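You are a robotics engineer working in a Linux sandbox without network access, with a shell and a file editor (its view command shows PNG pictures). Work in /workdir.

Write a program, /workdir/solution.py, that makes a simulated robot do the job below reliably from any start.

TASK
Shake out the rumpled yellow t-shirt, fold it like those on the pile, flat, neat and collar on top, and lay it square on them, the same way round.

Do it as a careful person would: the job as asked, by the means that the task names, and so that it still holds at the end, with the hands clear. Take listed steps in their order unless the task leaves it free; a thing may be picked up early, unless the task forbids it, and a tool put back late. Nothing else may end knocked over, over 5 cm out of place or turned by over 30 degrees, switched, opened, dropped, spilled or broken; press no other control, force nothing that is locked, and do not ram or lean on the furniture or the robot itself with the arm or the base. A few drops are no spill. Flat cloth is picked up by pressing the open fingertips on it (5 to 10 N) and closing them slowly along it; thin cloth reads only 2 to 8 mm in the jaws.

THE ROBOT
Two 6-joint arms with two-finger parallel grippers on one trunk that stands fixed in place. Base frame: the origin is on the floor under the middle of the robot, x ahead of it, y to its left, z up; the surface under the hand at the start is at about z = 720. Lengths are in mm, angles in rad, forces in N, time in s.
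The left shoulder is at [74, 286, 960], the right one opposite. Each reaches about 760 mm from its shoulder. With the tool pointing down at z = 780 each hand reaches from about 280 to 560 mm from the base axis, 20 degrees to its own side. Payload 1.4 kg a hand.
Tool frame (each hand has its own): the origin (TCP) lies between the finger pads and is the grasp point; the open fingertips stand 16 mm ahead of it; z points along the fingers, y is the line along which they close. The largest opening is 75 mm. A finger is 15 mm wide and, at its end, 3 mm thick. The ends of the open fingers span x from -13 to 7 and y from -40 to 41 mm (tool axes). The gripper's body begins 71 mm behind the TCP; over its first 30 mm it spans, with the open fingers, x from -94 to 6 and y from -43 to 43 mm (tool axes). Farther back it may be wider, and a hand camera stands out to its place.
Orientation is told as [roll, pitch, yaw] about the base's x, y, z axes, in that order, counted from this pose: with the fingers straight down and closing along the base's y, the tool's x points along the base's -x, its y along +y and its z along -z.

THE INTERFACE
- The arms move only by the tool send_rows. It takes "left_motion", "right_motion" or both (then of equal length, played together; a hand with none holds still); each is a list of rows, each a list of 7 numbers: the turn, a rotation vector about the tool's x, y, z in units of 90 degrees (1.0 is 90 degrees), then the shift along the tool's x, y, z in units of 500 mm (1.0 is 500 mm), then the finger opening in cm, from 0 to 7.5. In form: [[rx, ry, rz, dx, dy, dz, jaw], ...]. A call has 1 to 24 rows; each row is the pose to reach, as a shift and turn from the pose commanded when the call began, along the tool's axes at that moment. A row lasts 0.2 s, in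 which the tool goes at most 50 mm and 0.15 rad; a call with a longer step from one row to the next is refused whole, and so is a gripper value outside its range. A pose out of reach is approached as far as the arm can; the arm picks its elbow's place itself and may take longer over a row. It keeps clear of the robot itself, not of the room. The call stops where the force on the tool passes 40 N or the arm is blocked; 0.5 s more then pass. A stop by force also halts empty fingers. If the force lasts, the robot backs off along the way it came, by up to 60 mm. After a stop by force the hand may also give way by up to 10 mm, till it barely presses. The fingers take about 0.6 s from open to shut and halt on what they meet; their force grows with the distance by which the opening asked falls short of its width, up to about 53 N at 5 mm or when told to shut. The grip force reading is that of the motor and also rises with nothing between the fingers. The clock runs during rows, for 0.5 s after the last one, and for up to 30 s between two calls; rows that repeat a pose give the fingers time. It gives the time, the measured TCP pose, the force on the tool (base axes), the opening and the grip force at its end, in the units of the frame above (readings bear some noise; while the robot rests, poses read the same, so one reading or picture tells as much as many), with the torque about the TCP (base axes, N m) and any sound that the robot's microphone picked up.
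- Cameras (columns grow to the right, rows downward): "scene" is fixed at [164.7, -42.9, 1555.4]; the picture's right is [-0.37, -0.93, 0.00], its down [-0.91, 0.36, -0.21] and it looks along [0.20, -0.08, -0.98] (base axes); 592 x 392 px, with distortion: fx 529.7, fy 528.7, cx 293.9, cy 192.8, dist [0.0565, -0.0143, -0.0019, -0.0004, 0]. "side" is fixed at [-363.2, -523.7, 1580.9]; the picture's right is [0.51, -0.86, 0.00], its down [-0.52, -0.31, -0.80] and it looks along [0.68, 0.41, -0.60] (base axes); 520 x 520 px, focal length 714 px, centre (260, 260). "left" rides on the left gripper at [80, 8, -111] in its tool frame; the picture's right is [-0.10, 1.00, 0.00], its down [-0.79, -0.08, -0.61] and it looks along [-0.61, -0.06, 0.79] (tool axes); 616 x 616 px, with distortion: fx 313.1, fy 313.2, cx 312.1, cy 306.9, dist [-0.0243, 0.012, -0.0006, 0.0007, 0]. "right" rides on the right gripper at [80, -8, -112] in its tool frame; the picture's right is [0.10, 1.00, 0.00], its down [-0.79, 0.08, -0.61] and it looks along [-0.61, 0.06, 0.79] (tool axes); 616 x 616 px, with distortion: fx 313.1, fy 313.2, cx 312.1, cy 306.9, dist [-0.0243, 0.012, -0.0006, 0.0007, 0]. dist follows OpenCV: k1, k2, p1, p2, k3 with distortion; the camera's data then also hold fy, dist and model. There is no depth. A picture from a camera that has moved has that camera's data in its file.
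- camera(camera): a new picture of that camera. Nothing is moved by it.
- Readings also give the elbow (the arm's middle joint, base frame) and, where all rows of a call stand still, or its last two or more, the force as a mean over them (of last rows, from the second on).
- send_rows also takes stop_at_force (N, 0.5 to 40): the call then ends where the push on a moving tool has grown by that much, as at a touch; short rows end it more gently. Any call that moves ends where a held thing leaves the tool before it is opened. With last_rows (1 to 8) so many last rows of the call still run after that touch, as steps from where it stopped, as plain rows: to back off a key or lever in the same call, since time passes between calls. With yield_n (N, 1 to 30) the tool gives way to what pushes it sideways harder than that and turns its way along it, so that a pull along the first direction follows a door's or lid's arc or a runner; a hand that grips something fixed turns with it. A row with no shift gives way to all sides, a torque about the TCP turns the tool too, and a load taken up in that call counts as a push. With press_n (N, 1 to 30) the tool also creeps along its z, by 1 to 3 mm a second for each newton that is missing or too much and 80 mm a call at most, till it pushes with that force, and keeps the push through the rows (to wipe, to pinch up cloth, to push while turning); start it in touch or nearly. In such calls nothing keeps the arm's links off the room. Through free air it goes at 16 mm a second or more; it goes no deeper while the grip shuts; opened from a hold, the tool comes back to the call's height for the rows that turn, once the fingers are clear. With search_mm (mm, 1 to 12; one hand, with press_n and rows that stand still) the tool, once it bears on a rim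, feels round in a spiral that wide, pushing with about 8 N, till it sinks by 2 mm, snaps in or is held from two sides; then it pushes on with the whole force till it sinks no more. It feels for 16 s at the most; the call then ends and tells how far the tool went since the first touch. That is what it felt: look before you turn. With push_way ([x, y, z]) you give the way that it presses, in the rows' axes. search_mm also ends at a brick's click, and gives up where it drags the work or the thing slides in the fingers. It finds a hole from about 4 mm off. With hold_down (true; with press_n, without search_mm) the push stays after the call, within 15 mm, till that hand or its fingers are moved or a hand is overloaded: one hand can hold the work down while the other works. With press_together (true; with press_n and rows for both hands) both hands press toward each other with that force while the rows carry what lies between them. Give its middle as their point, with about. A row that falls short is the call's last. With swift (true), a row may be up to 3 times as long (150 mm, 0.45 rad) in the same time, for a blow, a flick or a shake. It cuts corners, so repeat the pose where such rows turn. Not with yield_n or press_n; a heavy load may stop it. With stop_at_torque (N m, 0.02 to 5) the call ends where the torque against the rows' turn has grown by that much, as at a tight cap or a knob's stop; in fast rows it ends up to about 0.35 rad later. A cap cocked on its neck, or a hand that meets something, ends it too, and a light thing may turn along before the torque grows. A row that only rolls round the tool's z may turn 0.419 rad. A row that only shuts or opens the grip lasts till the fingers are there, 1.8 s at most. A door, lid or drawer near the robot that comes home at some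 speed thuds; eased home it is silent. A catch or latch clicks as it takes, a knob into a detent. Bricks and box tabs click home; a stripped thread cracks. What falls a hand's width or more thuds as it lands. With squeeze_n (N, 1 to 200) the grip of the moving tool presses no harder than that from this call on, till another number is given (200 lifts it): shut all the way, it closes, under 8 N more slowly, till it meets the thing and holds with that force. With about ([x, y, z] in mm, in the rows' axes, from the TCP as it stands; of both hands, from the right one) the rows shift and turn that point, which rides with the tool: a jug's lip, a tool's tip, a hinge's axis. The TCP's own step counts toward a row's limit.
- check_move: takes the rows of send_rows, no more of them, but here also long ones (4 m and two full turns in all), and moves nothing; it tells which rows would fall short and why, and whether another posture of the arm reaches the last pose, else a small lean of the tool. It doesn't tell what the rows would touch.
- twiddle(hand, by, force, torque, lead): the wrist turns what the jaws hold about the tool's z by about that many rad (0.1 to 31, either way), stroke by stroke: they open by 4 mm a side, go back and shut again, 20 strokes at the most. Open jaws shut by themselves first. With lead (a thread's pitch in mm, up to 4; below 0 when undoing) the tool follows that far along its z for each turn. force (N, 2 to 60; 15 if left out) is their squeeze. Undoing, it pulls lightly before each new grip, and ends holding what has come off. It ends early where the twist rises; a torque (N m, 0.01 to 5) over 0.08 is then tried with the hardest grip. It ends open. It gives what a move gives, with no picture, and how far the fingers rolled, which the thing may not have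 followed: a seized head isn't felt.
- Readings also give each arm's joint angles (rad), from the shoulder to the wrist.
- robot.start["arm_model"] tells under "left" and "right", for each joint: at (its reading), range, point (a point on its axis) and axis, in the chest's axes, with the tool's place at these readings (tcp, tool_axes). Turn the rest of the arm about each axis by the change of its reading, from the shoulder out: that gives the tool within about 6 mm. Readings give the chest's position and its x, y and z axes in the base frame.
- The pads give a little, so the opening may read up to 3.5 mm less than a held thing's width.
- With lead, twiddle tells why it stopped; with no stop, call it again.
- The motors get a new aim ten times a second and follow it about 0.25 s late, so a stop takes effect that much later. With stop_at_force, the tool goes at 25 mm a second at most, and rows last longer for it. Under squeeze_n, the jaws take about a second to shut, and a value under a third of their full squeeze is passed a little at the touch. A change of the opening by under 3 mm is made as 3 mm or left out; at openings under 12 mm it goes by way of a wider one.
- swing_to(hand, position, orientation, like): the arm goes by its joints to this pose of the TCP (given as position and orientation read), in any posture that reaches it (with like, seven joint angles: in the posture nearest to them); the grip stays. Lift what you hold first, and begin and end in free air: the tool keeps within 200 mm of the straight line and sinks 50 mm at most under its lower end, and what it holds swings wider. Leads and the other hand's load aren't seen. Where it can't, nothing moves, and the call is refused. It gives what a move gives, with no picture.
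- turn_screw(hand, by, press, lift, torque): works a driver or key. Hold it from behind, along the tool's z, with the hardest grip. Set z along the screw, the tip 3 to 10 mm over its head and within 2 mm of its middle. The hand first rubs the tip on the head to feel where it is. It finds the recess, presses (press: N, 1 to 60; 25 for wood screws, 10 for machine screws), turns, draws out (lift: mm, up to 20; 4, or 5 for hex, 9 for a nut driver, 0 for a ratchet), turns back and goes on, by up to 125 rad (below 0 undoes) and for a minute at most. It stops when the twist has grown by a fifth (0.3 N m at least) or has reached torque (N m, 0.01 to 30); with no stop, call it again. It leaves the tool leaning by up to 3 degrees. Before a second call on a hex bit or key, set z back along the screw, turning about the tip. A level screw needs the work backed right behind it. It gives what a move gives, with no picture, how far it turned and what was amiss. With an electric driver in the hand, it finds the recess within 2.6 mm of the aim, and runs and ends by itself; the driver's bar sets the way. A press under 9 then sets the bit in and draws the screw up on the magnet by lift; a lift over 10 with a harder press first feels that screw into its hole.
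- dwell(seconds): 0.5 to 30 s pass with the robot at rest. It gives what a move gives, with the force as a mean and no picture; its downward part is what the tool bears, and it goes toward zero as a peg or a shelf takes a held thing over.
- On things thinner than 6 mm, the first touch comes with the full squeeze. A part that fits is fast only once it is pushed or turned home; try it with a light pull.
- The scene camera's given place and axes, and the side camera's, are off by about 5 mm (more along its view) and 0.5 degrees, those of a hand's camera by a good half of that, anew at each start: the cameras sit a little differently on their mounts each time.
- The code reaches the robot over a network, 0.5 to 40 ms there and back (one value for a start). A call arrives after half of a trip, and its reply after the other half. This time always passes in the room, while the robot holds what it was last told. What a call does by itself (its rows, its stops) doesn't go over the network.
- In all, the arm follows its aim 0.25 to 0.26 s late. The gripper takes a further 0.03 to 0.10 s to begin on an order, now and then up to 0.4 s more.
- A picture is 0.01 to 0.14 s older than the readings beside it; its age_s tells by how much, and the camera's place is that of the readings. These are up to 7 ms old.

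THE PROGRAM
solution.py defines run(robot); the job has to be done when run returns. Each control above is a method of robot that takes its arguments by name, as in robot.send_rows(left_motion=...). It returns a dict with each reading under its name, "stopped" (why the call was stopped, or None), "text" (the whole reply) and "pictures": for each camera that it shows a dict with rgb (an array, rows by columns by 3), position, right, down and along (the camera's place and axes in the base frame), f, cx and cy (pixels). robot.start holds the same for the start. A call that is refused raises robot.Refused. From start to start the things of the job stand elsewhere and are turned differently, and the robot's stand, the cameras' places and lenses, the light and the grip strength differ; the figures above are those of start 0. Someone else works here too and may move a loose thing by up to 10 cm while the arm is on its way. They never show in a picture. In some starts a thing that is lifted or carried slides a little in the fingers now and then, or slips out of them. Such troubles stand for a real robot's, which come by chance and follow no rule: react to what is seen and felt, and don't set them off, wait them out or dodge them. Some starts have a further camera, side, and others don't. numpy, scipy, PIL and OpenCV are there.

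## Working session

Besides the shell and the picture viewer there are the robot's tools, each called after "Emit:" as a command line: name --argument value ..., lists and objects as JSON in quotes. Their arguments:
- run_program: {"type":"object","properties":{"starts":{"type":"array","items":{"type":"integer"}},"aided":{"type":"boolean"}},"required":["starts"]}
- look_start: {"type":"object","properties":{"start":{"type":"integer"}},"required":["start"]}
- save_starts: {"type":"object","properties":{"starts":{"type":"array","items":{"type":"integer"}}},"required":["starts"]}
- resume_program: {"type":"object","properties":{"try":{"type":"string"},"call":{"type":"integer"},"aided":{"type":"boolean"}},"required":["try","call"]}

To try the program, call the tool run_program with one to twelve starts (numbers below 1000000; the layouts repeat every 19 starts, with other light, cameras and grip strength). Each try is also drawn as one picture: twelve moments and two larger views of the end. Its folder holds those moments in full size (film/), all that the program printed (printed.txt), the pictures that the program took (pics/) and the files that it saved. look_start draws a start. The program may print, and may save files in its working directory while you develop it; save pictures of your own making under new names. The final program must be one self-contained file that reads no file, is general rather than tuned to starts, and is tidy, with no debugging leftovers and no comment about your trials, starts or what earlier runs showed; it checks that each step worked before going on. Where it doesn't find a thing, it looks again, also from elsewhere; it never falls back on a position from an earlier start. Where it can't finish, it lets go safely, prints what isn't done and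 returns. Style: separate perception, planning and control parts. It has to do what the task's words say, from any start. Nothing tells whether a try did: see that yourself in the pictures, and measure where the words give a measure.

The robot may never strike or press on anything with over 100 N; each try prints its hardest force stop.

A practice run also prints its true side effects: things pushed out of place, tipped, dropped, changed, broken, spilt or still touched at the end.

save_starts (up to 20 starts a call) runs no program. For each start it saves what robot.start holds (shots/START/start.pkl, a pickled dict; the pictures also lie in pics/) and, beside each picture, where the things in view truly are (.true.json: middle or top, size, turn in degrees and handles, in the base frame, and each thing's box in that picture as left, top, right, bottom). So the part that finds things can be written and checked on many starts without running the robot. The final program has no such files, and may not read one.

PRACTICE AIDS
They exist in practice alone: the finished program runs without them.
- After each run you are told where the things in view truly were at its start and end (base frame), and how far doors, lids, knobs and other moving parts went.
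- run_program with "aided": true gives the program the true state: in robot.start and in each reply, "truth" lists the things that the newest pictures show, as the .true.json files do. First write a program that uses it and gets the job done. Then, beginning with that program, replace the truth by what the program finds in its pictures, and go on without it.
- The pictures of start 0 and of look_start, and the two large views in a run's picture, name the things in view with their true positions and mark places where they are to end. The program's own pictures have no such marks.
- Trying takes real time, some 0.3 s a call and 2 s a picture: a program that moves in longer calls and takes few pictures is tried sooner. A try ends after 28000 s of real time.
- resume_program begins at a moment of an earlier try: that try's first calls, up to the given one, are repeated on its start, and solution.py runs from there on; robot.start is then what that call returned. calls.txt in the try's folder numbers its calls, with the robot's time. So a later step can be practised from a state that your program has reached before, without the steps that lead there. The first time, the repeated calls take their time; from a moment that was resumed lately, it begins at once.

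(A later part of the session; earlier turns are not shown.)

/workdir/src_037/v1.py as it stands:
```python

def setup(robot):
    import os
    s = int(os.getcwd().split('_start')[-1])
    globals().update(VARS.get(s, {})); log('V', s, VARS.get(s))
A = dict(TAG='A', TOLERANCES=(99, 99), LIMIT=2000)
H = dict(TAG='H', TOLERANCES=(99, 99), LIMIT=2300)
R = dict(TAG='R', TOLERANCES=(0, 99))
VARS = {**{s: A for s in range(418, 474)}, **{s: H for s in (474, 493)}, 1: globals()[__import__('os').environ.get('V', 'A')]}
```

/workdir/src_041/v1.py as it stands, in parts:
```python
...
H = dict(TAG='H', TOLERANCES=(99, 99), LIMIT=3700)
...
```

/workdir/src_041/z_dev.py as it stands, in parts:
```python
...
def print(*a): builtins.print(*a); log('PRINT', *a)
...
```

```bash
cd /workdir/dev; python3 fs.py 035,037,040,041 > /tmp/fs.txt; cat > rg.py <<'E'
import re,numpy as np,itertools
X=[];Y=[];Z=[]
for l in open('/tmp/fs.txt'):
    n=l.split()[0]
    if n in('040:16','040:50001'): continue
    a=[float(x) for x in re.findall(r'[-+]?\d+\.?\d*',l[len(n):])]
    aim=7 if n<'040' else 8
    Y.append(a[0]-aim+8); Z.append((a[4]+a[5])/2-aim+8); X.append(a[6:])
X=np.array(X);Y=np.array(Y);N='py pyaw sy syaw flv eLx eLy eLyaw eLlean eRx eRy eRyaw eRlean wL wR lagLx lagLy lagRx lagRy'.split()
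for Y,t in((Y,'c'),(np.array(Z),'L')):
  print(t,len(Y),Y.mean().round(1),Y.std().round(1))
  for k in (1,2,3):
    res=[]
    for c in itertools.combinations(range(len(N)),k):
        A=np.c_[np.ones(len(Y)),X[:,c]-X[:,c].mean(0)]; H=A@np.linalg.pinv(A); e=(Y-H@Y)/(1-np.diag(H)); b=np.linalg.lstsq(A,Y,rcond=None)[0]
        res.append((np.sqrt((e**2).mean()).round(1),[(N[i],round(x,2),round(X[:,i].mean(),1)) for i,x in zip(c,b[1:])]))
    for r in sorted(res)[:3]: print('  ',str(r).replace('np.float64',''))
E
python3 rg.py
```

```text
c 36 0.3 7.4
   ((5.5), [('eLlean', (-2.63), (0.0))])
   ((6.8), [('lagLx', (-1.19), (10.6))])
   ((7.0), [('sy', (-0.16), (91.5))])
   ((5.0), [('sy', (-0.11), (91.5)), ('eLlean', (-2.4), (0.0))])
   ((5.2), [('py', (-0.11), (-171.2)), ('eLlean', (-2.64), (0.0))])
   ((5.4), [('eLlean', (-2.59), (0.0)), ('wL', (-2.39), (6.2))])
   ((5.0), [('sy', (-0.11), (91.5)), ('eLlean', (-2.32), (0.0)), ('eRx', (-0.2), (-0.5))])
   ((5.1), [('sy', (-0.12), (91.5)), ('eLlean', (-2.26), (0.0)), ('eRlean', (0.5), (1.9))])
   ((5.1), [('sy', (-0.1), (91.5)), ('eLlean', (-2.41), (0.0)), ('wL', (-1.43), (6.2))])
L 36 94.9 4.3
   ((3.9), [('eRy', (-0.25), (6.1))])
   ((4.1), [('py', (-0.09), (-171.2))])
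   ((4.1), [('sy', (-0.09), (91.5))])
   ((3.7), [('py', (-0.07), (-171.2)), ('eRy', (-0.2), (6.1))])
   ((3.8), [('sy', (-0.07), (91.5)), ('eRy', (-0.2), (6.1))])
   ((3.9), [('eLyaw', (0.5), (0.1)), ('eRy', (-0.31), (6.1))])
   ((3.6), [('py', (-0.08), (-171.2)), ('eRy', (-0.27), (6.1)), ('lagLy', (-0.71), (1.1))])
   ((3.6), [('sy', (-0.09), (91.5)), ('eRy', (-0.28), (6.1)), ('lagLy', (-0.87), (1.1))])
   ((3.8), [('eLlean', (-1.11), (0.0)), ('eRy', (-0.33), (6.1)), ('lagLx', (0.78), (10.6))])
```

```bash
cd /workdir/dev; cat >> rg.py <<'E'
print()
rows=[[float(x) for x in re.findall(r'[-+]?\d+\.?\d*',l[len(l.split()[0]):])] for l in open('/tmp/fs.txt') if l.split()[0] not in('040:16','040:50001')]
A=np.array(rows); x=A[:,6+N.index('eLlean')]; sy=A[:,8]-91
for i,t in enumerate('c flower Rnear Rfar Lnear Lfar'.split()):
    ok=(A[:,i]>75) if i>=2 else np.ones(len(A),bool); M=np.c_[np.ones(ok.sum()),x[ok],sy[ok]]; b=np.linalg.lstsq(M,A[ok,i],rcond=None)[0]; print(t,b.round(2),'sd',A[ok,i].std().round(1),'->',(A[ok,i]-M@b).std().round(1))
print({n:round(np.corrcoef(x,A[:,6+i])[0,1],2) for i,n in enumerate(N)}.__repr__().replace('np.float64',''))
E
python3 rg.py | tail -7
```

```text
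c [-0.22 -2.45 -0.11] sd 7.4 -> 4.7
flower [ 6.91 -1.63 -0.14] sd 7.8 -> 6.2
Rnear [9.71e+01 2.17e+00 3.00e-02] sd 7.9 -> 6.4
Rfar [95.89  2.55  0.16] sd 8.2 -> 4.6
Lnear [ 9.099e+01 -3.400e-01 -4.000e-02] sd 4.3 -> 4.1
Lfar [97.72 -0.97 -0.1 ] sd 5.6 -> 4.6
{'py': (-0.01), 'pyaw': (-0.25), 'sy': (0.19), 'syaw': (-0.25), 'flv': (-0.11), 'eLx': (-0.36), 'eLy': (-0.35), 'eLyaw': (0.23), 'eLlean': (1.0), 'eRx': (0.17), 'eRy': (0.3), 'eRyaw': (-0.33), 'eRlean': (-0.23), 'wL': (0.05), 'wR': (-0.11), 'lagLx': (0.63), 'lagLy': (-0.15), 'lagRx': (-0.59), 'lagRy': (0.52)}
```

```bash
cd /workdir/src; ls -la; wc -l *.py; cat mk.sh; cat v1.py
```

```text
total 164
drwxr-xr-x  2 agent agent  4096 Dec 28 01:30 .
drwxr-xr-x 14 agent agent  4096 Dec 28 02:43 ..
-rw-r--r--  1 agent agent  2508 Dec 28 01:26 a_head.py
-rw-r--r--  1 agent agent 14797 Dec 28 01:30 b_see.py
-rw-r--r--  1 agent agent  5577 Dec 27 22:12 c_reach.py
-rw-r--r--  1 agent agent 10328 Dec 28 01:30 d_arms.py
-rw-r--r--  1 agent agent  1156 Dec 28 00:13 e1.py
-rw-r--r--  1 agent agent  2762 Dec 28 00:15 e2.py
-rw-r--r--  1 agent agent  3873 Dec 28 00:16 e3.py
-rw-r--r--  1 agent agent  1953 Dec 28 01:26 e4.py
-rw-r--r--  1 agent agent  5635 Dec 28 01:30 e5.py
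-rw-r--r--  1 agent agent   403 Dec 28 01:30 e6.py
-rw-r--r--  1 agent agent 22729 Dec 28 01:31 e_job.py
-rw-r--r--  1 agent agent   265 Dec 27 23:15 ed.py
-rw-r--r--  1 agent agent  3399 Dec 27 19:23 fake.py
-rwxr-xr-x  1 agent agent   245 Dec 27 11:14 mk.sh
-rw-r--r--  1 agent agent   510 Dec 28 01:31 v1.py
-rw-r--r--  1 agent agent  5199 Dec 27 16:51 v2.py
-rw-r--r--  1 agent agent  1658 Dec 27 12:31 x1.py
-rw-r--r--  1 agent agent  3556 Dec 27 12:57 x2.py
-rw-r--r--  1 agent agent  1562 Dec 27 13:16 x3.py
-rw-r--r--  1 agent agent  1354 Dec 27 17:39 x4.py
-rw-r--r--  1 agent agent  1466 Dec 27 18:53 x5.py
-rw-r--r--  1 agent agent  1753 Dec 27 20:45 x6.py
-rw-r--r--  1 agent agent   802 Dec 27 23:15 x7.py
-rw-r--r--  1 agent agent   580 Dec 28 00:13 x8.py
-rw-r--r--  1 agent agent  5160 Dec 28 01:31 z_dev.py
   72 a_head.py
  304 b_see.py
  110 c_reach.py
  209 d_arms.py
   24 e1.py
   51 e2.py
   84 e3.py
   32 e4.py
  100 e5.py
    8 e6.py
  446 e_job.py
    8 ed.py
   50 fake.py
   10 v1.py
   92 v2.py
   24 x1.py
   51 x2.py
   19 x3.py
   15 x4.py
   27 x5.py
   30 x6.py
   14 x7.py
   11 x8.py
   93 z_dev.py
 1884 total
#!/bin/bash
cd /workdir/src; cat a_head.py b_see.py c_reach.py d_arms.py e_job.py "$@" > /workdir/solution.py; python3 -m pyflakes /workdir/solution.py 2>/dev/null | head; python3 -m py_compile /workdir/solution.py && wc -l /workdir/solution.py

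def setup(robot):
    import os
    s = os.getcwd().split('_start')[-1]
    s = int(s) if s.isdigit() else -1
    globals().update(VARS.get(s, {})); log('V', s, VARS.get(s))
A = dict(TAG='A', TOLERANCES=(99, 99), LIMIT=2400)
H = dict(TAG='H', TOLERANCES=(99, 99), LIMIT=3700)
R = dict(TAG='R', TOLERANCES=(0, 99), LIMIT=3700)
VARS = {**{s: A for s in (16, 50001, 513, 519, 520)}, **{s: H for s in (531, 550, 569, 588)}, **{s: R for s in (509, 526, 516)}, 1: globals()[__import__('os').environ.get('V', 'A')]}
```

```bash
cd /workdir/src; cat a_head.py b_see.py
```

```text
"""Fold the yellow t-shirt like those on the pile and lay it square on them.

The shirt is spread front up, collar away from the robot. It is lifted by its
half line, shaken out and laid down with the hem half under. The pile is slid
within reach of both hands, and the shirt is lifted by its right fold line and
laid to and fro on the pile, which turns both sides under. If it does not lie
neatly, it is taken off and folded anew. At last the pile is slid back.

Lengths are in mm and angles in degrees unless noted. On the shirt, u runs from
the hem to the collar and v from the centre line to the left.
"""
import contextlib
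import itertools

import cv2
import numpy as np
from scipy import ndimage, optimize
from scipy.spatial.transform import Rotation

TABLE_Z = 720
HANDS = ("left", "right")
SIDE = {"left": 1, "right": -1}

# The garment's pattern in (u, v), and the pile of two folded ones.
HALF_BODY = [(0, 166.5), (257, 167), (408, 145), (440, 63), (451, 55), (437, 20)]
BODY = np.array(HALF_BODY + [(u, -v) for u, v in reversed(HALF_BODY)])
OUTLINE = np.array([(u, side * v) for side in (1, -1) for u, v in (HALF_BODY[:2] + [(247, 204), (338, 260)] + HALF_BODY[2:])[::side]])
SLEEVE_ROOM = np.array([(190, 140), (190, 300), (480, 300), (480, 120), (410, 120)], float)
FLOWER_U, FLOWER_SPREAD = 306, 21.3
FLOWER_ON_PILE, FLOWER_ON_PACKET = (-25, 4), (-16, 3)
MIDDLE_U, COLLAR_U = 229, 446
PILE_LENGTH, PILE_WIDTH, PILE_HEIGHT = 229, 189, 42
PACKET_HEIGHT = 54
PILE_CORNERS = np.array([(u, side * v, height) for u, v in ((-113, 80), (-106, 86), (86, 94), (103, 55))
                         for side in (1, -1) for height in (8, 36)], float)


class Failed(Exception):
    """A step did not work."""


def heading(yaw):
    return np.array([np.cos(np.radians(yaw)), np.sin(np.radians(yaw))])


def bearing(vector):
    return np.degrees(np.arctan2(vector[1], vector[0]))


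def wrapped(angle):
    return (angle + 180) % 360 - 180


class Frame:
    """A place and a direction on the table."""

    def __init__(self, x, y, yaw):
        self.origin, self.yaw = np.array([x, y], float), wrapped(yaw)
        self.axes = np.array([heading(yaw), heading(yaw + 90)])

    def at(self, u, v=0):
        return self.place((u, v))

    def place(self, uv):
        return self.origin + np.asarray(uv, float) @ self.axes

    def local(self, xy):
        return (np.asarray(xy, float) - self.origin) @ self.axes.T

    def moved(self, u, v=0, turn=0):
        return Frame(*self.at(u, v), self.yaw + turn)


# ---------------------------------------------------------------- perception

CELL = 2.0
MAP_CORNER = np.array([100.0, -720.0])
MAP_XY = MAP_CORNER + CELL * np.stack(np.mgrid[:400, :720], -1)


def project(picture, points):
    """Pixel places of points in the base frame; -10 where the camera cannot see them."""
    rays = points - np.asarray(picture["position"])
    depth = np.maximum(rays @ picture["along"], 1e-3)
    x, y = rays @ picture["right"] / depth, rays @ picture["down"] / depth
    k1, k2, p1, p2, k3 = picture.get("dist", np.zeros(5))
    r2 = x * x + y * y
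    radial = 1 + k1 * r2 + k2 * r2 ** 2 + k3 * r2 ** 3
    column = (x * radial + 2 * p1 * x * y + p2 * (r2 + 2 * x * x)) * picture["f"] + picture["cx"]
    row = (y * radial + 2 * p2 * x * y + p1 * (r2 + 2 * y * y)) * picture.get("fy", picture["f"]) + picture["cy"]
    return np.where((r2 < 2.2)[..., None], np.stack([column, row], -1), -10).astype(np.float32)


def opened(mask, size):
    return ndimage.binary_opening(mask, np.ones((size, size)))


def raster(polygon):
    """The map cells inside a polygon on the table."""
    cells = np.round((polygon - MAP_CORNER)[:, ::-1] / CELL * 16).astype(np.int32)
    return cv2.fillPoly(np.zeros(MAP_XY.shape[:2], np.uint8), [cells], 1, shift=4) > 0


class TopView:
    """A picture drawn onto the table's plane and sorted into shirt cloth, flower print and bare table.

    In the first clear_rows of the picture, no part of the robot can hide the cloth.
    """

    def __init__(self, picture, clear_rows=0):
        self.eye = np.asarray(picture["position"], float)
        pixels = project(picture, np.dstack([MAP_XY, np.full(MAP_XY.shape[:2], TABLE_Z + 3.0)]))
        smooth = cv2.GaussianBlur(picture["rgb"].astype(np.float32), (0, 0), 0.7)
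        self.rgb = cv2.remap(smooth, pixels[..., 0], pixels[..., 1], cv2.INTER_LINEAR)
        self.seen = ((pixels > 2) & (pixels < np.subtract(smooth.shape[1::-1], 3))).all(-1)
        self.clear = self.seen & (pixels[..., 1] < clear_rows)
        self.sort()

    def sort(self):
        r, g, b = self.rgb.transpose(2, 0, 1)
        yellow = (r > 0.93 * g) & (g > 0.55 * r) & ((g - b > 0.36 * g + 6) | ((g > 240) & (g - b > 22)))
        yellow = opened(yellow, 3)
        purple = opened((b > 1.15 * g + 8) & (r > 1.04 * g + 3), 2)
        self.flower = purple & (ndimage.distance_transform_edt(~yellow) * CELL < 45)
        self.cloth = ndimage.binary_fill_holes(ndimage.binary_closing(yellow | self.flower, iterations=2))
        self.table = opened((g > 1.14 * r + 3) & (g > 0.95 * b), 2) & ~self.cloth
        self.bare = self.table | (self.clear & ~self.cloth)
        self.patches, count = ndimage.label(opened(self.cloth, 5))
        self.areas = np.bincount(self.patches.ravel(), minlength=count + 1) * CELL ** 2
        self.areas[0] = 0

    def fill(self, other, where):
        """Takes over from another view the masked cells that this one does not see."""
        self.rgb[where & ~self.seen] = other.rgb[where & ~self.seen]
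        self.sort()

    def cut_through(self, cloth):
        """The places at which the picture's border runs through the cloth."""
        return MAP_XY[ndimage.binary_dilation(cloth & self.seen) & ~self.seen]

    def apparent(self, xy, height):
        """Where a point this high over the table shows on the map."""
        return self.eye[:2] + (xy - self.eye[:2]) / (1 - height / (self.eye[2] - TABLE_Z))

    def points(self, mask, height=0):
        """The places of the masked cells, taken to be this high over the table."""
        return self.eye[:2] + (MAP_XY[mask] - self.eye[:2]) * (1 - height / (self.eye[2] - TABLE_Z))

    def table_start(self):
        """The nearest x at which the table is seen."""
        return MAP_XY[opened(self.table, 5)][:, 0].min(initial=300)

    def large_patches(self):
        return [self.patches == label for label in np.nonzero(self.areas > 4000)[0]]

    def patch_near(self, xy):
        patches = self.large_patches()
        if not patches:
            raise Failed("no yellow cloth is in view")
        return min(patches, key=lambda patch: np.linalg.norm(MAP_XY[patch] - xy, axis=1).min())

    def fit(self, cloth, shape, guess, steps, penalty=lambda p: 0, rim=0.0):
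        """The parameters at which shape(parameters) has most cloth inside its edge and most table outside."""
        signs = self.bare.astype(np.float32) - cloth

        def cost(parameters):
            polygon = shape(parameters)
            wider = polygon + rim * (polygon - polygon.mean(0))
            return 2 * signs[raster(polygon)].sum() - signs[raster(wider)].sum() + penalty(parameters)

        for scale in (1, 0.4, 0.4):
            simplex = np.vstack([guess, guess + scale * np.diag(steps)])
            guess = optimize.minimize(cost, guess, method="Nelder-Mead",
                                      options=dict(initial_simplex=simplex, xatol=0.3, fatol=2, maxfev=300)).x
        return guess

    def misfit(self, cloth, polygon):
        """The share of a polygon's area on which the picture disagrees with it."""
        inside = raster(polygon)
        wrong = opened(inside & self.bare, 3).sum() + opened(cloth & ~inside, 3).sum()
        return wrong / inside.sum()


def convex(points):
    return cv2.convexHull(points.astype(np.float32))[:, 0].astype(float)


def silhouette(view, pile, corners=PILE_CORNERS):
    return convex(view.apparent(pile.place(corners[:, :2]), corners[:, 2:]))


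def cloth_beside(view, pile):
    """The largest piece of cloth that is not part of the pile, or None."""
    gap = ndimage.distance_transform_edt(~raster(silhouette(view, pile))) * CELL
    pieces = [patch & (gap > 25) if (patch & (gap == 0)).sum() > 200 else patch for patch in view.large_patches()]
    labels, _ = ndimage.label(opened(np.any(pieces + [gap < 0], 0), 5))
    areas = np.bincount(labels.ravel())[1:] * CELL ** 2
    return labels == 1 + areas.argmax() if areas.max(initial=0) > 8000 else None


def fit_pile(view, cloth, corners=PILE_CORNERS, expected=None, flower=None):
    """The frame of the pile's middle, the misfit, and the share of the pile that is in view."""
    def shape(p):
        return silhouette(view, Frame(*p), corners)

    def off_flower(p):
        return 0 if flower is None else 20 * np.sum((Frame(*p).place(FLOWER_ON_PILE) - flower) ** 2)

    guess = np.r_[view.points(cloth, PILE_HEIGHT / 2).mean(0), 0] if expected is None else np.r_[expected.origin, expected.yaw]
    best = view.fit(cloth, shape, guess, (25, 25, 10), off_flower, rim=0.3)
    inside = raster(shape(best))
    near = ndimage.binary_dilation(inside, iterations=12)
    return Frame(*best), view.misfit(cloth & near, shape(best)), (inside & cloth).sum() / inside.sum()


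def flower_place(view, cloth, height=3):
    """The middle of the flower print, or None if too little of it shows."""
    petals = view.flower & cloth
    return view.points(petals, height).mean(0) if petals.sum() * CELL ** 2 > 1000 else None


def top_of(view, pile, height):
    """The map cells that show the middle of the pile's top, or None if the picture's border cuts off its flower."""
    distance = np.linalg.norm(MAP_XY - view.apparent(pile.place(FLOWER_ON_PILE), height), axis=-1)
    whole = view.seen[distance < 20].all() and len(view.cut_through(view.flower & (distance < 90))) == 0
    return distance < 90 if whole else None


class Lie:
    """How the shirt's body lies, front up: spread out, or with its hem half turned under."""

    def __init__(self, view, cloth, flower, halved):
        def frame(p):
            return Frame(*p[:3]).moved(-FLOWER_U)

        def shape(p):
            return view.apparent(frame(p).place(np.maximum(BODY, (p[3], -np.inf))), 6 * halved)

        guess = np.r_[flower, 0 if halved else bearing(flower - view.points(cloth).mean(0)), 205 * halved]
        best = view.fit(cloth, shape, guess, (12, 12, 8, 15), lambda p: 2 * np.sum((p[:2] - flower) ** 2))
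        self.halved, self.frame, self.near_edge = halved, frame(best), best[3]
        sleeves = np.any([raster(self.frame.place(SLEEVE_ROOM * (1, side))) for side in (1, -1)], 0)
        self.misfit, self.flower = view.misfit(cloth & ~sleeves, shape(best)), self.frame.local(flower)


def read_lie(view, cloth):
    """The stage of folding that explains the picture, or None if the shirt is rumpled."""
    flower = flower_place(view, cloth, 8)
    if flower is None:
        return None
    lies = [Lie(view, cloth, flower, halved) for halved in (False, True)]
    lies = [lie for lie in lies if lie.misfit < 0.08 and (188 < lie.near_edge < 240 if lie.halved else lie.near_edge < 70)]
    return min(lies, key=lambda lie: lie.misfit, default=None)


def fit_outline(view, cloth):
    """The frame in which the open shirt's outline covers the cloth best, the misfit, and 1 if the front is up, else -1."""
    middle, flower = MAP_XY[cloth].mean(0), flower_place(view, cloth, 8)

    def frame(p):
        return Frame(*p).moved(-MIDDLE_U)

    def shape(p):
        return frame(p).place(OUTLINE)

    def off_flower(p):
        return 0 if flower is None else np.sum((frame(p).at(FLOWER_U) - flower) ** 2)

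    def rank(p):
        return view.misfit(cloth, shape(p)) + off_flower(p) / 40000

    guesses = sorted((np.r_[middle, yaw] for yaw in range(0, 360, 15)), key=rank)[:4]
    best = min((view.fit(cloth, shape, guess, (25, 25, 10), off_flower) for guess in guesses), key=rank)
    return frame(best), rank(best), -1 if flower is None else 1


def corners_of(cloth):
    """Places just inside the corners of the cloth's outline, each with how pointed the corner is (0 to 1)."""
    points, corners = MAP_XY[cloth], []
    for tip in cv2.approxPolyDP(convex(points).astype(np.float32), 10, True)[:, 0]:
        distance = np.linalg.norm(points - tip, axis=1)
        corners.append((points[distance < 48].mean(0), 1 - (distance < 90).sum() * CELL ** 2 / (np.pi * 90 ** 2 / 2)))
    return corners


def hem_likeness(cloth, first, second):
    """How much the cloth at two of its corners looks like the hem between the straight sides (0 to 1)."""
    edge = Frame(*(first + second) / 2, bearing(first - second) - 90)
    edge = edge.moved(0, 0, 180 * (edge.local(MAP_XY[cloth].mean(0))[0] < 0))
    body, around = (raster(edge.place([(u, -v), (u, v), (120, v), (120, -v)])) for u, v in ((-19, 163), (-60, 215)))
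    return max(0, 1 - ((cloth & around) ^ body).sum() / body.sum() / 0.3)


def nearest_on(cloth, xy):
    """The nearest place that is well inside the cloth."""
    depth = ndimage.distance_transform_edt(cloth) * CELL
    inner = MAP_XY[depth >= min(23, depth.max())]
    return inner[np.linalg.norm(inner - xy, axis=1).argmin()]


class Packet:
    """The folded shirt on the pile, whose frame is known from before. Each of its faults is under 1 if it lies neatly."""

    def __init__(self, view, pile):
        cloth = opened(view.patch_near(pile.origin), 3)
        outside = cloth & ~ndimage.binary_dilation(raster(silhouette(view, pile)), iterations=2)
        rim = pile.local(view.points(opened(outside, 2), PACKET_HEIGHT))
        self.corners = np.vstack([PILE_CORNERS, np.insert(rim, 2, PACKET_HEIGHT, axis=1)])
        self.place = pile
        self.faults = {"it overhangs": (np.abs(rim) - (PILE_LENGTH / 2, PILE_WIDTH / 2)).max(initial=0) / 26}
        if top_of(view, pile, PACKET_HEIGHT + 12) is None:
            return
        flower = flower_place(view, cloth, PACKET_HEIGHT + 12)
        if flower is None:
            self.faults["its front is not on top"] = np.inf
            return
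        petals = view.points(view.flower & cloth, PACKET_HEIGHT + 12)
        offset = pile.local(flower) - FLOWER_ON_PACKET
        self.place = pile.moved(*offset)
        self.faults["it lies off the pile's middle"] = np.abs(offset).max() / 25
        self.faults["it bulges"] = (FLOWER_SPREAD - np.sqrt(np.linalg.eigvalsh(np.cov(petals.T))[0])) / 2.6


def camera_error(cloth, view, tip, usable):
    """How a hand truly stands against its readings, as a shift and a turn about its tip, or None if its view does not tell.

    The shirt's edge in the usable cells of that view is laid on the edge of the cloth that the scene camera showed.
    """
    gaps = CELL * ndimage.gaussian_filter(ndimage.distance_transform_edt(~cloth) - ndimage.distance_transform_edt(cloth) + cloth, 1)
    edge = view.cloth & ~ndimage.binary_erosion(view.cloth) & ndimage.binary_dilation(opened(view.table, 4), iterations=3)
    points = MAP_XY[edge & usable & (np.abs(gaps) < 45)]
    if len(points) < 100:
        return None
    rays = np.insert(points, 2, TABLE_Z + 3, axis=1) - view.eye

    def misses(error):
        turn = Rotation.from_rotvec(error[3:], degrees=True)
        eye, ways = tip + error[:3] + turn.apply(view.eye - tip), turn.apply(rays)
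        landed = eye[:2] + ways[:, :2] * (TABLE_Z + 3 - eye[2]) / ways[:, 2:]
        return ndimage.map_coordinates(gaps, ((landed - MAP_CORNER) / CELL).T, order=1, mode="nearest")

    def residuals(error, scale):
        return np.r_[scale * np.arctan(misses(error) / scale) * np.sqrt(40 / len(rays)), error / (10, 10, 4, 3, 3, 3)]

    error = np.zeros(6)
    for scale in (20, 5, 2):
        error = optimize.least_squares(residuals, error, args=(scale,)).x
    plausible = np.median(np.abs(misses(error))) <= 1.6 and np.abs(error / (35, 35, 20, 10, 10, 10)).max() <= 1
    return error if plausible else None


def clear_of(pile, margin):
    """The map cells that lie further than the margin from the pile."""
    return (np.abs(pile.local(MAP_XY)) > np.array([PILE_LENGTH, PILE_WIDTH]) / 2 + margin).any(-1)


def hand_error(cloth, view, tip, pile):
    """The error of a hand that stands low over the cloth, as (shift, yaw, lean), or None."""
    error = camera_error(cloth, view, tip, clear_of(pile, 28) & (np.linalg.norm(MAP_XY - tip[:2], axis=-1) < 300))
    return None if error is None else (error[:3] * (1, 1, 0), error[5], np.array([error[4], -error[3]]))


def complete(scene, cloth, picture, tip, pile):
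    """Fills in what the scene camera does not see from the picture of a hand, if the two can be matched."""
    error = camera_error(cloth, TopView(picture), tip, clear_of(pile, 60) & ndimage.binary_erosion(scene.seen, iterations=10))
    if error is not None:
        turn = Rotation.from_rotvec(error[3:], degrees=True)
        axes = {axis: turn.apply(picture[axis]) for axis in ("right", "down", "along")}
        position = tip + error[:3] + turn.apply(picture["position"] - tip)
        scene.fill(TopView({**picture, **axes, "position": position}), clear_of(pile, 60))


def has_moved(cloth, now):
    """Whether cloth that was seen before shows as bare table now."""
    return opened(cloth & now.table, 4).sum() > 0.025 * cloth.sum()
```

```bash
cd /workdir/src; cat c_reach.py d_arms.py
```

```text
# ------------------------------------------------------- planning: hand poses
# A hand's pose is told by its fingertips' place, its yaw and its lean, which is
# a vector in degrees that points the way the wrist is tipped from upright.

FINGERS_DOWN = np.diag([-1.0, 1.0, -1.0])
TIP_AHEAD = 16
HAND_HULL = np.array([[100, 0, -112], [100, 0, -150], [-94, 43, -87], [-94, -43, -87],
                      [6, 43, -87], [6, -43, -87], [-90, 0, -200], [0, 0, -200]], float)
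LEAN_STEPS = np.array(sorted(np.mgrid[-90:91:2, -90:91:2].reshape(2, -1).T.tolist(), key=lambda l: np.hypot(*l)), float)


def attitude(yaw, lean):
    lean = np.radians(lean)
    tilt = Rotation.from_rotvec(np.stack([-lean[..., 1], lean[..., 0], 0 * lean[..., 0]], -1))
    return tilt.as_matrix() @ Rotation.from_euler("z", yaw, degrees=True).as_matrix() @ FINGERS_DOWN


def yaw_and_lean(axes):
    up = -axes[:, 2]
    out = np.hypot(*up[:2])
    lean = np.degrees(np.arctan2(out, up[2])) * up[:2] / max(out, 1e-9)
    upright = (attitude(0, lean) @ FINGERS_DOWN).T @ axes @ FINGERS_DOWN
    return bearing(upright[:2, 0]), lean


def arm_margin(hand, tip, axes):
    """How far inside its reach and joint ranges the arm is, and the roll of its wrist (rad)."""
    upper_arm, forearm = 264, 252.2
    x, z = axes[..., :, 0], axes[..., :, 2]
    wrist = tip - 182.3 * z - 44 * x - [60, SIDE[hand] * 300, 960]
    radius = np.hypot(wrist[..., 0], wrist[..., 1])
    outward = wrist * [1, 1, 0] / radius[..., None]
    z_outward = (z * outward).sum(-1)
    pitch = np.arctan2(z_outward, z[..., 2]) % (2 * np.pi)
    out, up = radius - 20 - 74 * np.sin(pitch), wrist[..., 2] - 74 * np.cos(pitch)
    span = np.hypot(out, up)
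    elbow = np.arccos(np.clip((span ** 2 - upper_arm ** 2 - forearm ** 2) / (2 * upper_arm * forearm), -1, 1))
    shoulder = np.arctan2(out, up) - np.arctan2(forearm * np.sin(elbow), upper_arm + forearm * np.cos(elbow))
    bend = pitch - shoulder - elbow - 0.24
    unrolled = outward * np.cos(pitch)[..., None] - np.sin(pitch)[..., None] * [0, 0, 1]
    roll = np.arctan2((np.cross(unrolled, x) * z).sum(-1), (unrolled * x).sum(-1))
    joints = np.minimum.reduce([1.47 - np.abs(bend), 2.75 - elbow, shoulder + 1.45, 1.95 - shoulder,
                                np.hypot(z_outward, z[..., 2]) - 0.2])
    return np.minimum(506 - span, 200 * joints), roll


def pose_margin(hand, tip, axes):
    """Positive where the arm reaches the pose and the hand is clear of the table and the robot's base."""
    hull = tip + np.einsum("...ij,kj->...ki", axes, HAND_HULL)
    clear = np.minimum(hull[..., 2] - TABLE_Z - 18, np.maximum(hull[..., 0] - 167, hull[..., 2] - 885)).min(-1)
    return np.minimum(arm_margin(hand, tip, axes)[0], clear)


def feasible_lean(hand, tip, yaw, lean, level=False):
    """The lean nearest to the wished one that can be reached; with level, both fingertips stay equally high."""
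    lean = np.array(lean, float)
    if pose_margin(hand, tip, attitude(yaw, lean)) >= 0:
        return lean
    leans = lean + (np.outer(sorted(range(-90, 91), key=abs), heading(yaw)) if level else LEAN_STEPS)
    leans = leans[np.hypot(*leans.T) < 85]
    margins = pose_margin(hand, tip, attitude(yaw, leans))
    return leans[np.argmax(np.minimum(margins, 0))]


def tool_pose(hand, tip, yaw, lean):
    """The TCP and the tool's axes, with the roll kept within the wrist's range."""
    axes = attitude(yaw, lean)
    for _ in range(3):
        roll = arm_margin(hand, tip, axes)[1]
        axes = axes @ Rotation.from_euler("z", np.clip(roll, -1.97, 1.97) - roll).as_matrix()
    return tip - TIP_AHEAD * axes[:, 2], axes


def turn_between(first, second):
    return Rotation.from_matrix(second @ first.T).as_rotvec()


def plan_poses(starts, ways, step, level):
    """Tool poses that lead each hand from its (tip, yaw, lean) through its way points, in step with the other."""
    poses = {hand: [] for hand in ways}
    for goals in zip(*ways.values()):
        ends = {hand: (tip, yaw, feasible_lean(hand, tip, yaw, lean, level)) for hand, (tip, yaw, lean) in zip(ways, goals)}
        count = 1
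        for hand, end in ends.items():
            shift = np.linalg.norm(tool_pose(hand, *starts[hand])[0] - tool_pose(hand, *end)[0])
            turn = np.hypot(end[1] - starts[hand][1], np.linalg.norm(end[2] - starts[hand][2]))
            count = max(count, int(np.ceil(max(shift / step, turn / 8))))
        for hand, end in ends.items():
            for share in np.arange(1, count) / count:
                tip, yaw, lean = (a + share * (b - a) for a, b in zip(starts[hand], end))
                poses[hand].append(tool_pose(hand, tip, yaw, feasible_lean(hand, tip, yaw, lean)))
            poses[hand].append(tool_pose(hand, *end))
        starts = ends
    return poses


def subdivided(starts, poses, pace=1.0):
    """The same poses, with more put in wherever a step is too long for one row."""
    rows = {hand: [] for hand in poses}
    for goals in zip(*poses.values()):
        steps = {hand: (p - starts[hand][0], turn_between(starts[hand][1], axes)) for hand, (p, axes) in zip(poses, goals)}
        count = max(int(max(np.linalg.norm(shift) / 49.5, np.linalg.norm(turn) / 0.148) / pace) + 1 for shift, turn in steps.values())
        for hand, (shift, turn) in steps.items():
            p, axes = starts[hand]
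            rows[hand] += [(p + share * shift, Rotation.from_rotvec(share * turn).as_matrix() @ axes)
                           for share in np.arange(1, count + 1) / count]
        starts = dict(zip(poses, goals))
    return rows


# ------------------------------------------------------------------- control

CLOTH_WIDTH, TWO_LAYERS = 1.2, 5.7
ROWS_AHEAD_OF_FINGERS = 240
NO_ERROR = (np.zeros(3), 0, np.zeros(2))


def point(xy, height):
    return np.r_[xy, TABLE_Z + height]


class Arms:
    """Both arms: remembers what was commanded and turns planned poses into rows.

    A hand's error is how it truly stands against its readings; it is made up for until the hand lets go or parks.
    """

    def __init__(self, robot):
        self.robot, self.reply = robot, robot.start
        self.command = {hand: self.measured(hand) for hand in HANDS}
        self.jaw = {hand: min(self.width(hand), 75) * (self.width(hand) > 14) for hand in HANDS}
        self.error = {hand: NO_ERROR for hand in HANDS}
        self.holding = set()

    def measured(self, hand):
        axes = Rotation.from_euler("xyz", self.reply[hand + "_orientation"]).as_matrix() @ FINGERS_DOWN
        return np.array(self.reply[hand + "_position"], float), axes

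    def width(self, hand):
        return self.reply[hand + "_grip_width"]

    def layers(self, hand):
        """How many layers of the shirt the shut fingers hold; the pads give under the grip's force."""
        thickness = self.width(hand) + self.reply[hand + "_finger_force"] / 30
        return 0 if self.width(hand) < CLOTH_WIDTH else 1 + (thickness > TWO_LAYERS)

    def state(self, hand):
        """The (tip, yaw, lean) that the hand was sent to."""
        tcp, axes = self.command[hand]
        return [a + b for a, b in zip((tcp + TIP_AHEAD * axes[:, 2], *yaw_and_lean(axes)), self.error[hand])]

    def tip(self, hand):
        """Where the fingertips have got to."""
        tcp, axes = self.measured(hand)
        return tcp + TIP_AHEAD * axes[:, 2] + self.error[hand][0]

    def lag(self, hand):
        """How far the fingertips are from where they were sent."""
        return self.tip(hand) - self.state(hand)[0]

    def settle(self):
        """Waits for the hands, which come to rest later than the motors that give the readings."""
        self.reply = self.robot.dwell(seconds=0.8)

    def picture(self, camera):
        if camera in HANDS:
            self.settle()
        return self.robot.camera(camera=camera)["pictures"][camera]

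    def look(self, camera="scene"):
        return TopView(self.picture(camera), ROWS_AHEAD_OF_FINGERS * (camera in HANDS))

    def rows(self, hand, poses):
        tcp, axes = self.command[hand]
        return [np.r_[Rotation.from_matrix(axes.T @ turned).as_rotvec() / (np.pi / 2),
                      axes.T @ (place - tcp) / 500, self.jaw[hand] / 10].tolist() for place, turned in poses]

    def send(self, poses, options):
        """Sends one call's rows; returns the hands that ended far from their last pose."""
        try:
            self.reply = self.robot.send_rows(**{hand + "_motion": self.rows(hand, poses[hand]) for hand in poses}, **options)
        except self.robot.Refused as refusal:
            raise Failed(f"a move was refused: {refusal}") from refusal
        lagging = [hand for hand in poses if np.linalg.norm(self.measured(hand)[0] - poses[hand][-1][0]) > 35]
        for hand in poses:
            cut_short = self.reply["stopped"] or "short" in self.reply["text"] or hand in lagging
            self.command[hand] = self.measured(hand) if cut_short else poses[hand][-1]
        return lagging

    def in_free_air(self, hand):
        return self.tip(hand)[2] > TABLE_Z + 140 and np.linalg.norm(self.reply[hand + "_wrist_force"]) < 12

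    def play(self, poses, pace=1.0, pressing=False, **options):
        """Runs through the poses; fails if the arms are stopped, end far off or lose the cloth.

        A stop in free air, after which no force is left, may come from the joints: the rest is then run once more slowly.
        """
        poses = subdivided(self.command, poses, pace)
        for first in range(0, len(next(iter(poses.values()))), 24):
            part = {hand: poses[hand][first:first + 24] for hand in poses}
            lagging = self.send(part, options)
            if any(self.width(hand) < CLOTH_WIDTH / 2 for hand in self.holding):
                raise Failed("the cloth slipped from the fingers")
            if self.reply["stopped"] and pace == 1 and all(map(self.in_free_air, poses)):
                done = first + np.argmin(sum(np.linalg.norm([p - self.command[hand][0] for p, _ in part[hand]], axis=1) for hand in part))
                return self.play({hand: poses[hand][done:] for hand in poses}, pace=0.5)
            if self.reply["stopped"]:
                raise Failed(f"the arms were stopped: {self.reply['stopped']}")
            if lagging and not pressing:
                raise Failed(f"the {lagging[0]} hand did not get to its place")

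    def move(self, ways, step=48, level=False):
        """Leads each hand through its list of (tip, yaw, lean), step mm to the row."""
        def aim(hand, pose):
            return [np.subtract(a, b) for a, b in zip(pose, self.error[hand])]

        self.play(plan_poses({hand: aim(hand, self.state(hand)) for hand in ways},
                             {hand: [aim(hand, pose) for pose in way] for hand, way in ways.items()}, step, level))

    def shifted(self, hand, *shifts):
        """Way points at these shifts from where the hand is, turned as it is."""
        tip, yaw, lean = self.state(hand)
        return [(tip + shift, yaw, lean) for shift in shifts]

    def set_jaws(self, hands, opening):
        self.jaw.update({hand: opening for hand in hands})
        self.holding -= set(hands)
        self.play({hand: [self.command[hand]] for hand in hands})

    def press(self, hand, force):
        """Lowers the hand until it bears on what is under it."""
        down = (self.command[hand][1].T @ [0, 0, -1]).tolist()
        for _ in range(3):
            self.play({hand: [self.command[hand]] * 4}, pressing=True, press_n=force, push_way=down)
            if self.reply[hand + "_wrist_force"][2] > 0.4 * force:
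                return

    def trust_height(self, hand, share=1.0):
        """Takes over a share of the read height, so that the next move makes up for the arm's sag."""
        tcp, axes = self.command[hand]
        self.command[hand] = (tcp + [0, 0, share * (self.measured(hand)[0][2] - tcp[2])], axes)

    def rise(self, hand, height):
        """Lifts the hand after a press, and takes over the height that the press has left it at."""
        tcp, axes = self.command[hand]
        self.play({hand: [(tcp + [0, 0, height * share], axes) for share in (1 / 3, 2 / 3, 1)]}, pressing=True)
        self.trust_height(hand)

    def hover(self, hand, xy, yaw, lean=(0, 0), opening=50, height=4):
        """Brings the open hand over a place where it is to pinch."""
        self.jaw[hand] = opening
        lean = feasible_lean(hand, point(xy, height), yaw, lean, level=True)
        self.move({hand: [(point(xy, height + 45), yaw, lean)]})

    def pinch(self, hand, xy, yaw, lean=(0, 0), opening=50, height=4, retreat=(0, 0), layers=1):
        """Presses the open fingertips on the cloth, closes them and lifts a little; each new try is further by retreat."""
        for attempt in range(3):
            place = xy + attempt * np.asarray(retreat)
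            if self.jaw[hand] != opening or np.linalg.norm(self.state(hand)[0] - point(place, height + 45)) > 3:
                self.hover(hand, place, yaw, lean, opening, height)
            self.move({hand: [(point(place, height), yaw, lean)]}, step=12, level=True)
            self.press(hand, 10)
            self.set_jaws([hand], 0)
            self.rise(hand, 24)
            if self.layers(hand) >= layers:
                self.holding.add(hand)
                return
            self.set_jaws([hand], opening)
        raise Failed(f"the {hand} hand could not pinch the cloth")

    def lean_aside(self, hand, height):
        """Tips a hand that holds the cloth to its own side, which leaves room for the other one."""
        tip, yaw, _ = self.state(hand)
        self.move({hand: [(point(tip[:2], height), yaw, (4, 44 * SIDE[hand]))]}, step=30)

    def pat(self, hand, xy, yaw, height):
        """Presses the open fingertips lightly on what lies at about this height, and lifts them again."""
        self.hover(hand, xy, yaw, opening=60, height=height + 11)
        self.move({hand: [(point(xy, height), yaw, (0, 0))]}, step=25)
        self.press(hand, 8)
        self.rise(hand, 45)

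    def let_go(self, hands, way_out):
        """Opens, draws the fingers out of the cloth along way_out and parks."""
        self.set_jaws(hands, 30)
        self.error.update({hand: NO_ERROR for hand in hands})
        out = np.asarray(way_out)
        self.move({hand: self.shifted(hand, np.r_[14 * out, 10], np.r_[18 * out + [0, 8 * SIDE[hand]], 80]) + [parked(hand)]
                   for hand in hands})

    def park(self, hands=HANDS):
        """Takes the hands up and aside, out of the scene camera's view of the work."""
        self.error.update({hand: NO_ERROR for hand in hands})
        away = [hand for hand in hands if np.linalg.norm(self.state(hand)[0] - parked(hand)[0]) > 20]
        if away:
            self.move({hand: self.shifted(hand, [0, 0, max(0, 840 - self.state(hand)[0][2])]) + [parked(hand)] for hand in away})

    def withdraw(self):
        """Lets go of whatever is held, low over the table, parts the hands and parks them as far as they can go."""
        held, self.holding = [hand for hand in HANDS if hand in self.holding], set()
        with contextlib.suppress(Failed):
            if held:
                x, _, z = np.mean([self.state(hand)[0] for hand in held], 0)
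                self.move({hand: self.shifted(hand, [np.clip(x, 330, 500) - x, 0, min(0, TABLE_Z + 110 - z)]) for hand in held}, step=35)
        with contextlib.suppress(Failed):
            self.set_jaws(HANDS, 50)
        for hand in 2 * HANDS:
            with contextlib.suppress(Failed):
                if abs(self.state(hand)[0][1]) < 300:
                    self.move({hand: self.shifted(hand, [0, 60 * SIDE[hand], 40])})
        for hand in 2 * HANDS:
            with contextlib.suppress(Failed):
                self.park([hand])


def parked(hand):
    return np.array([330.0, 420 * SIDE[hand], 885]), 20 * SIDE[hand], (0, 0)
```

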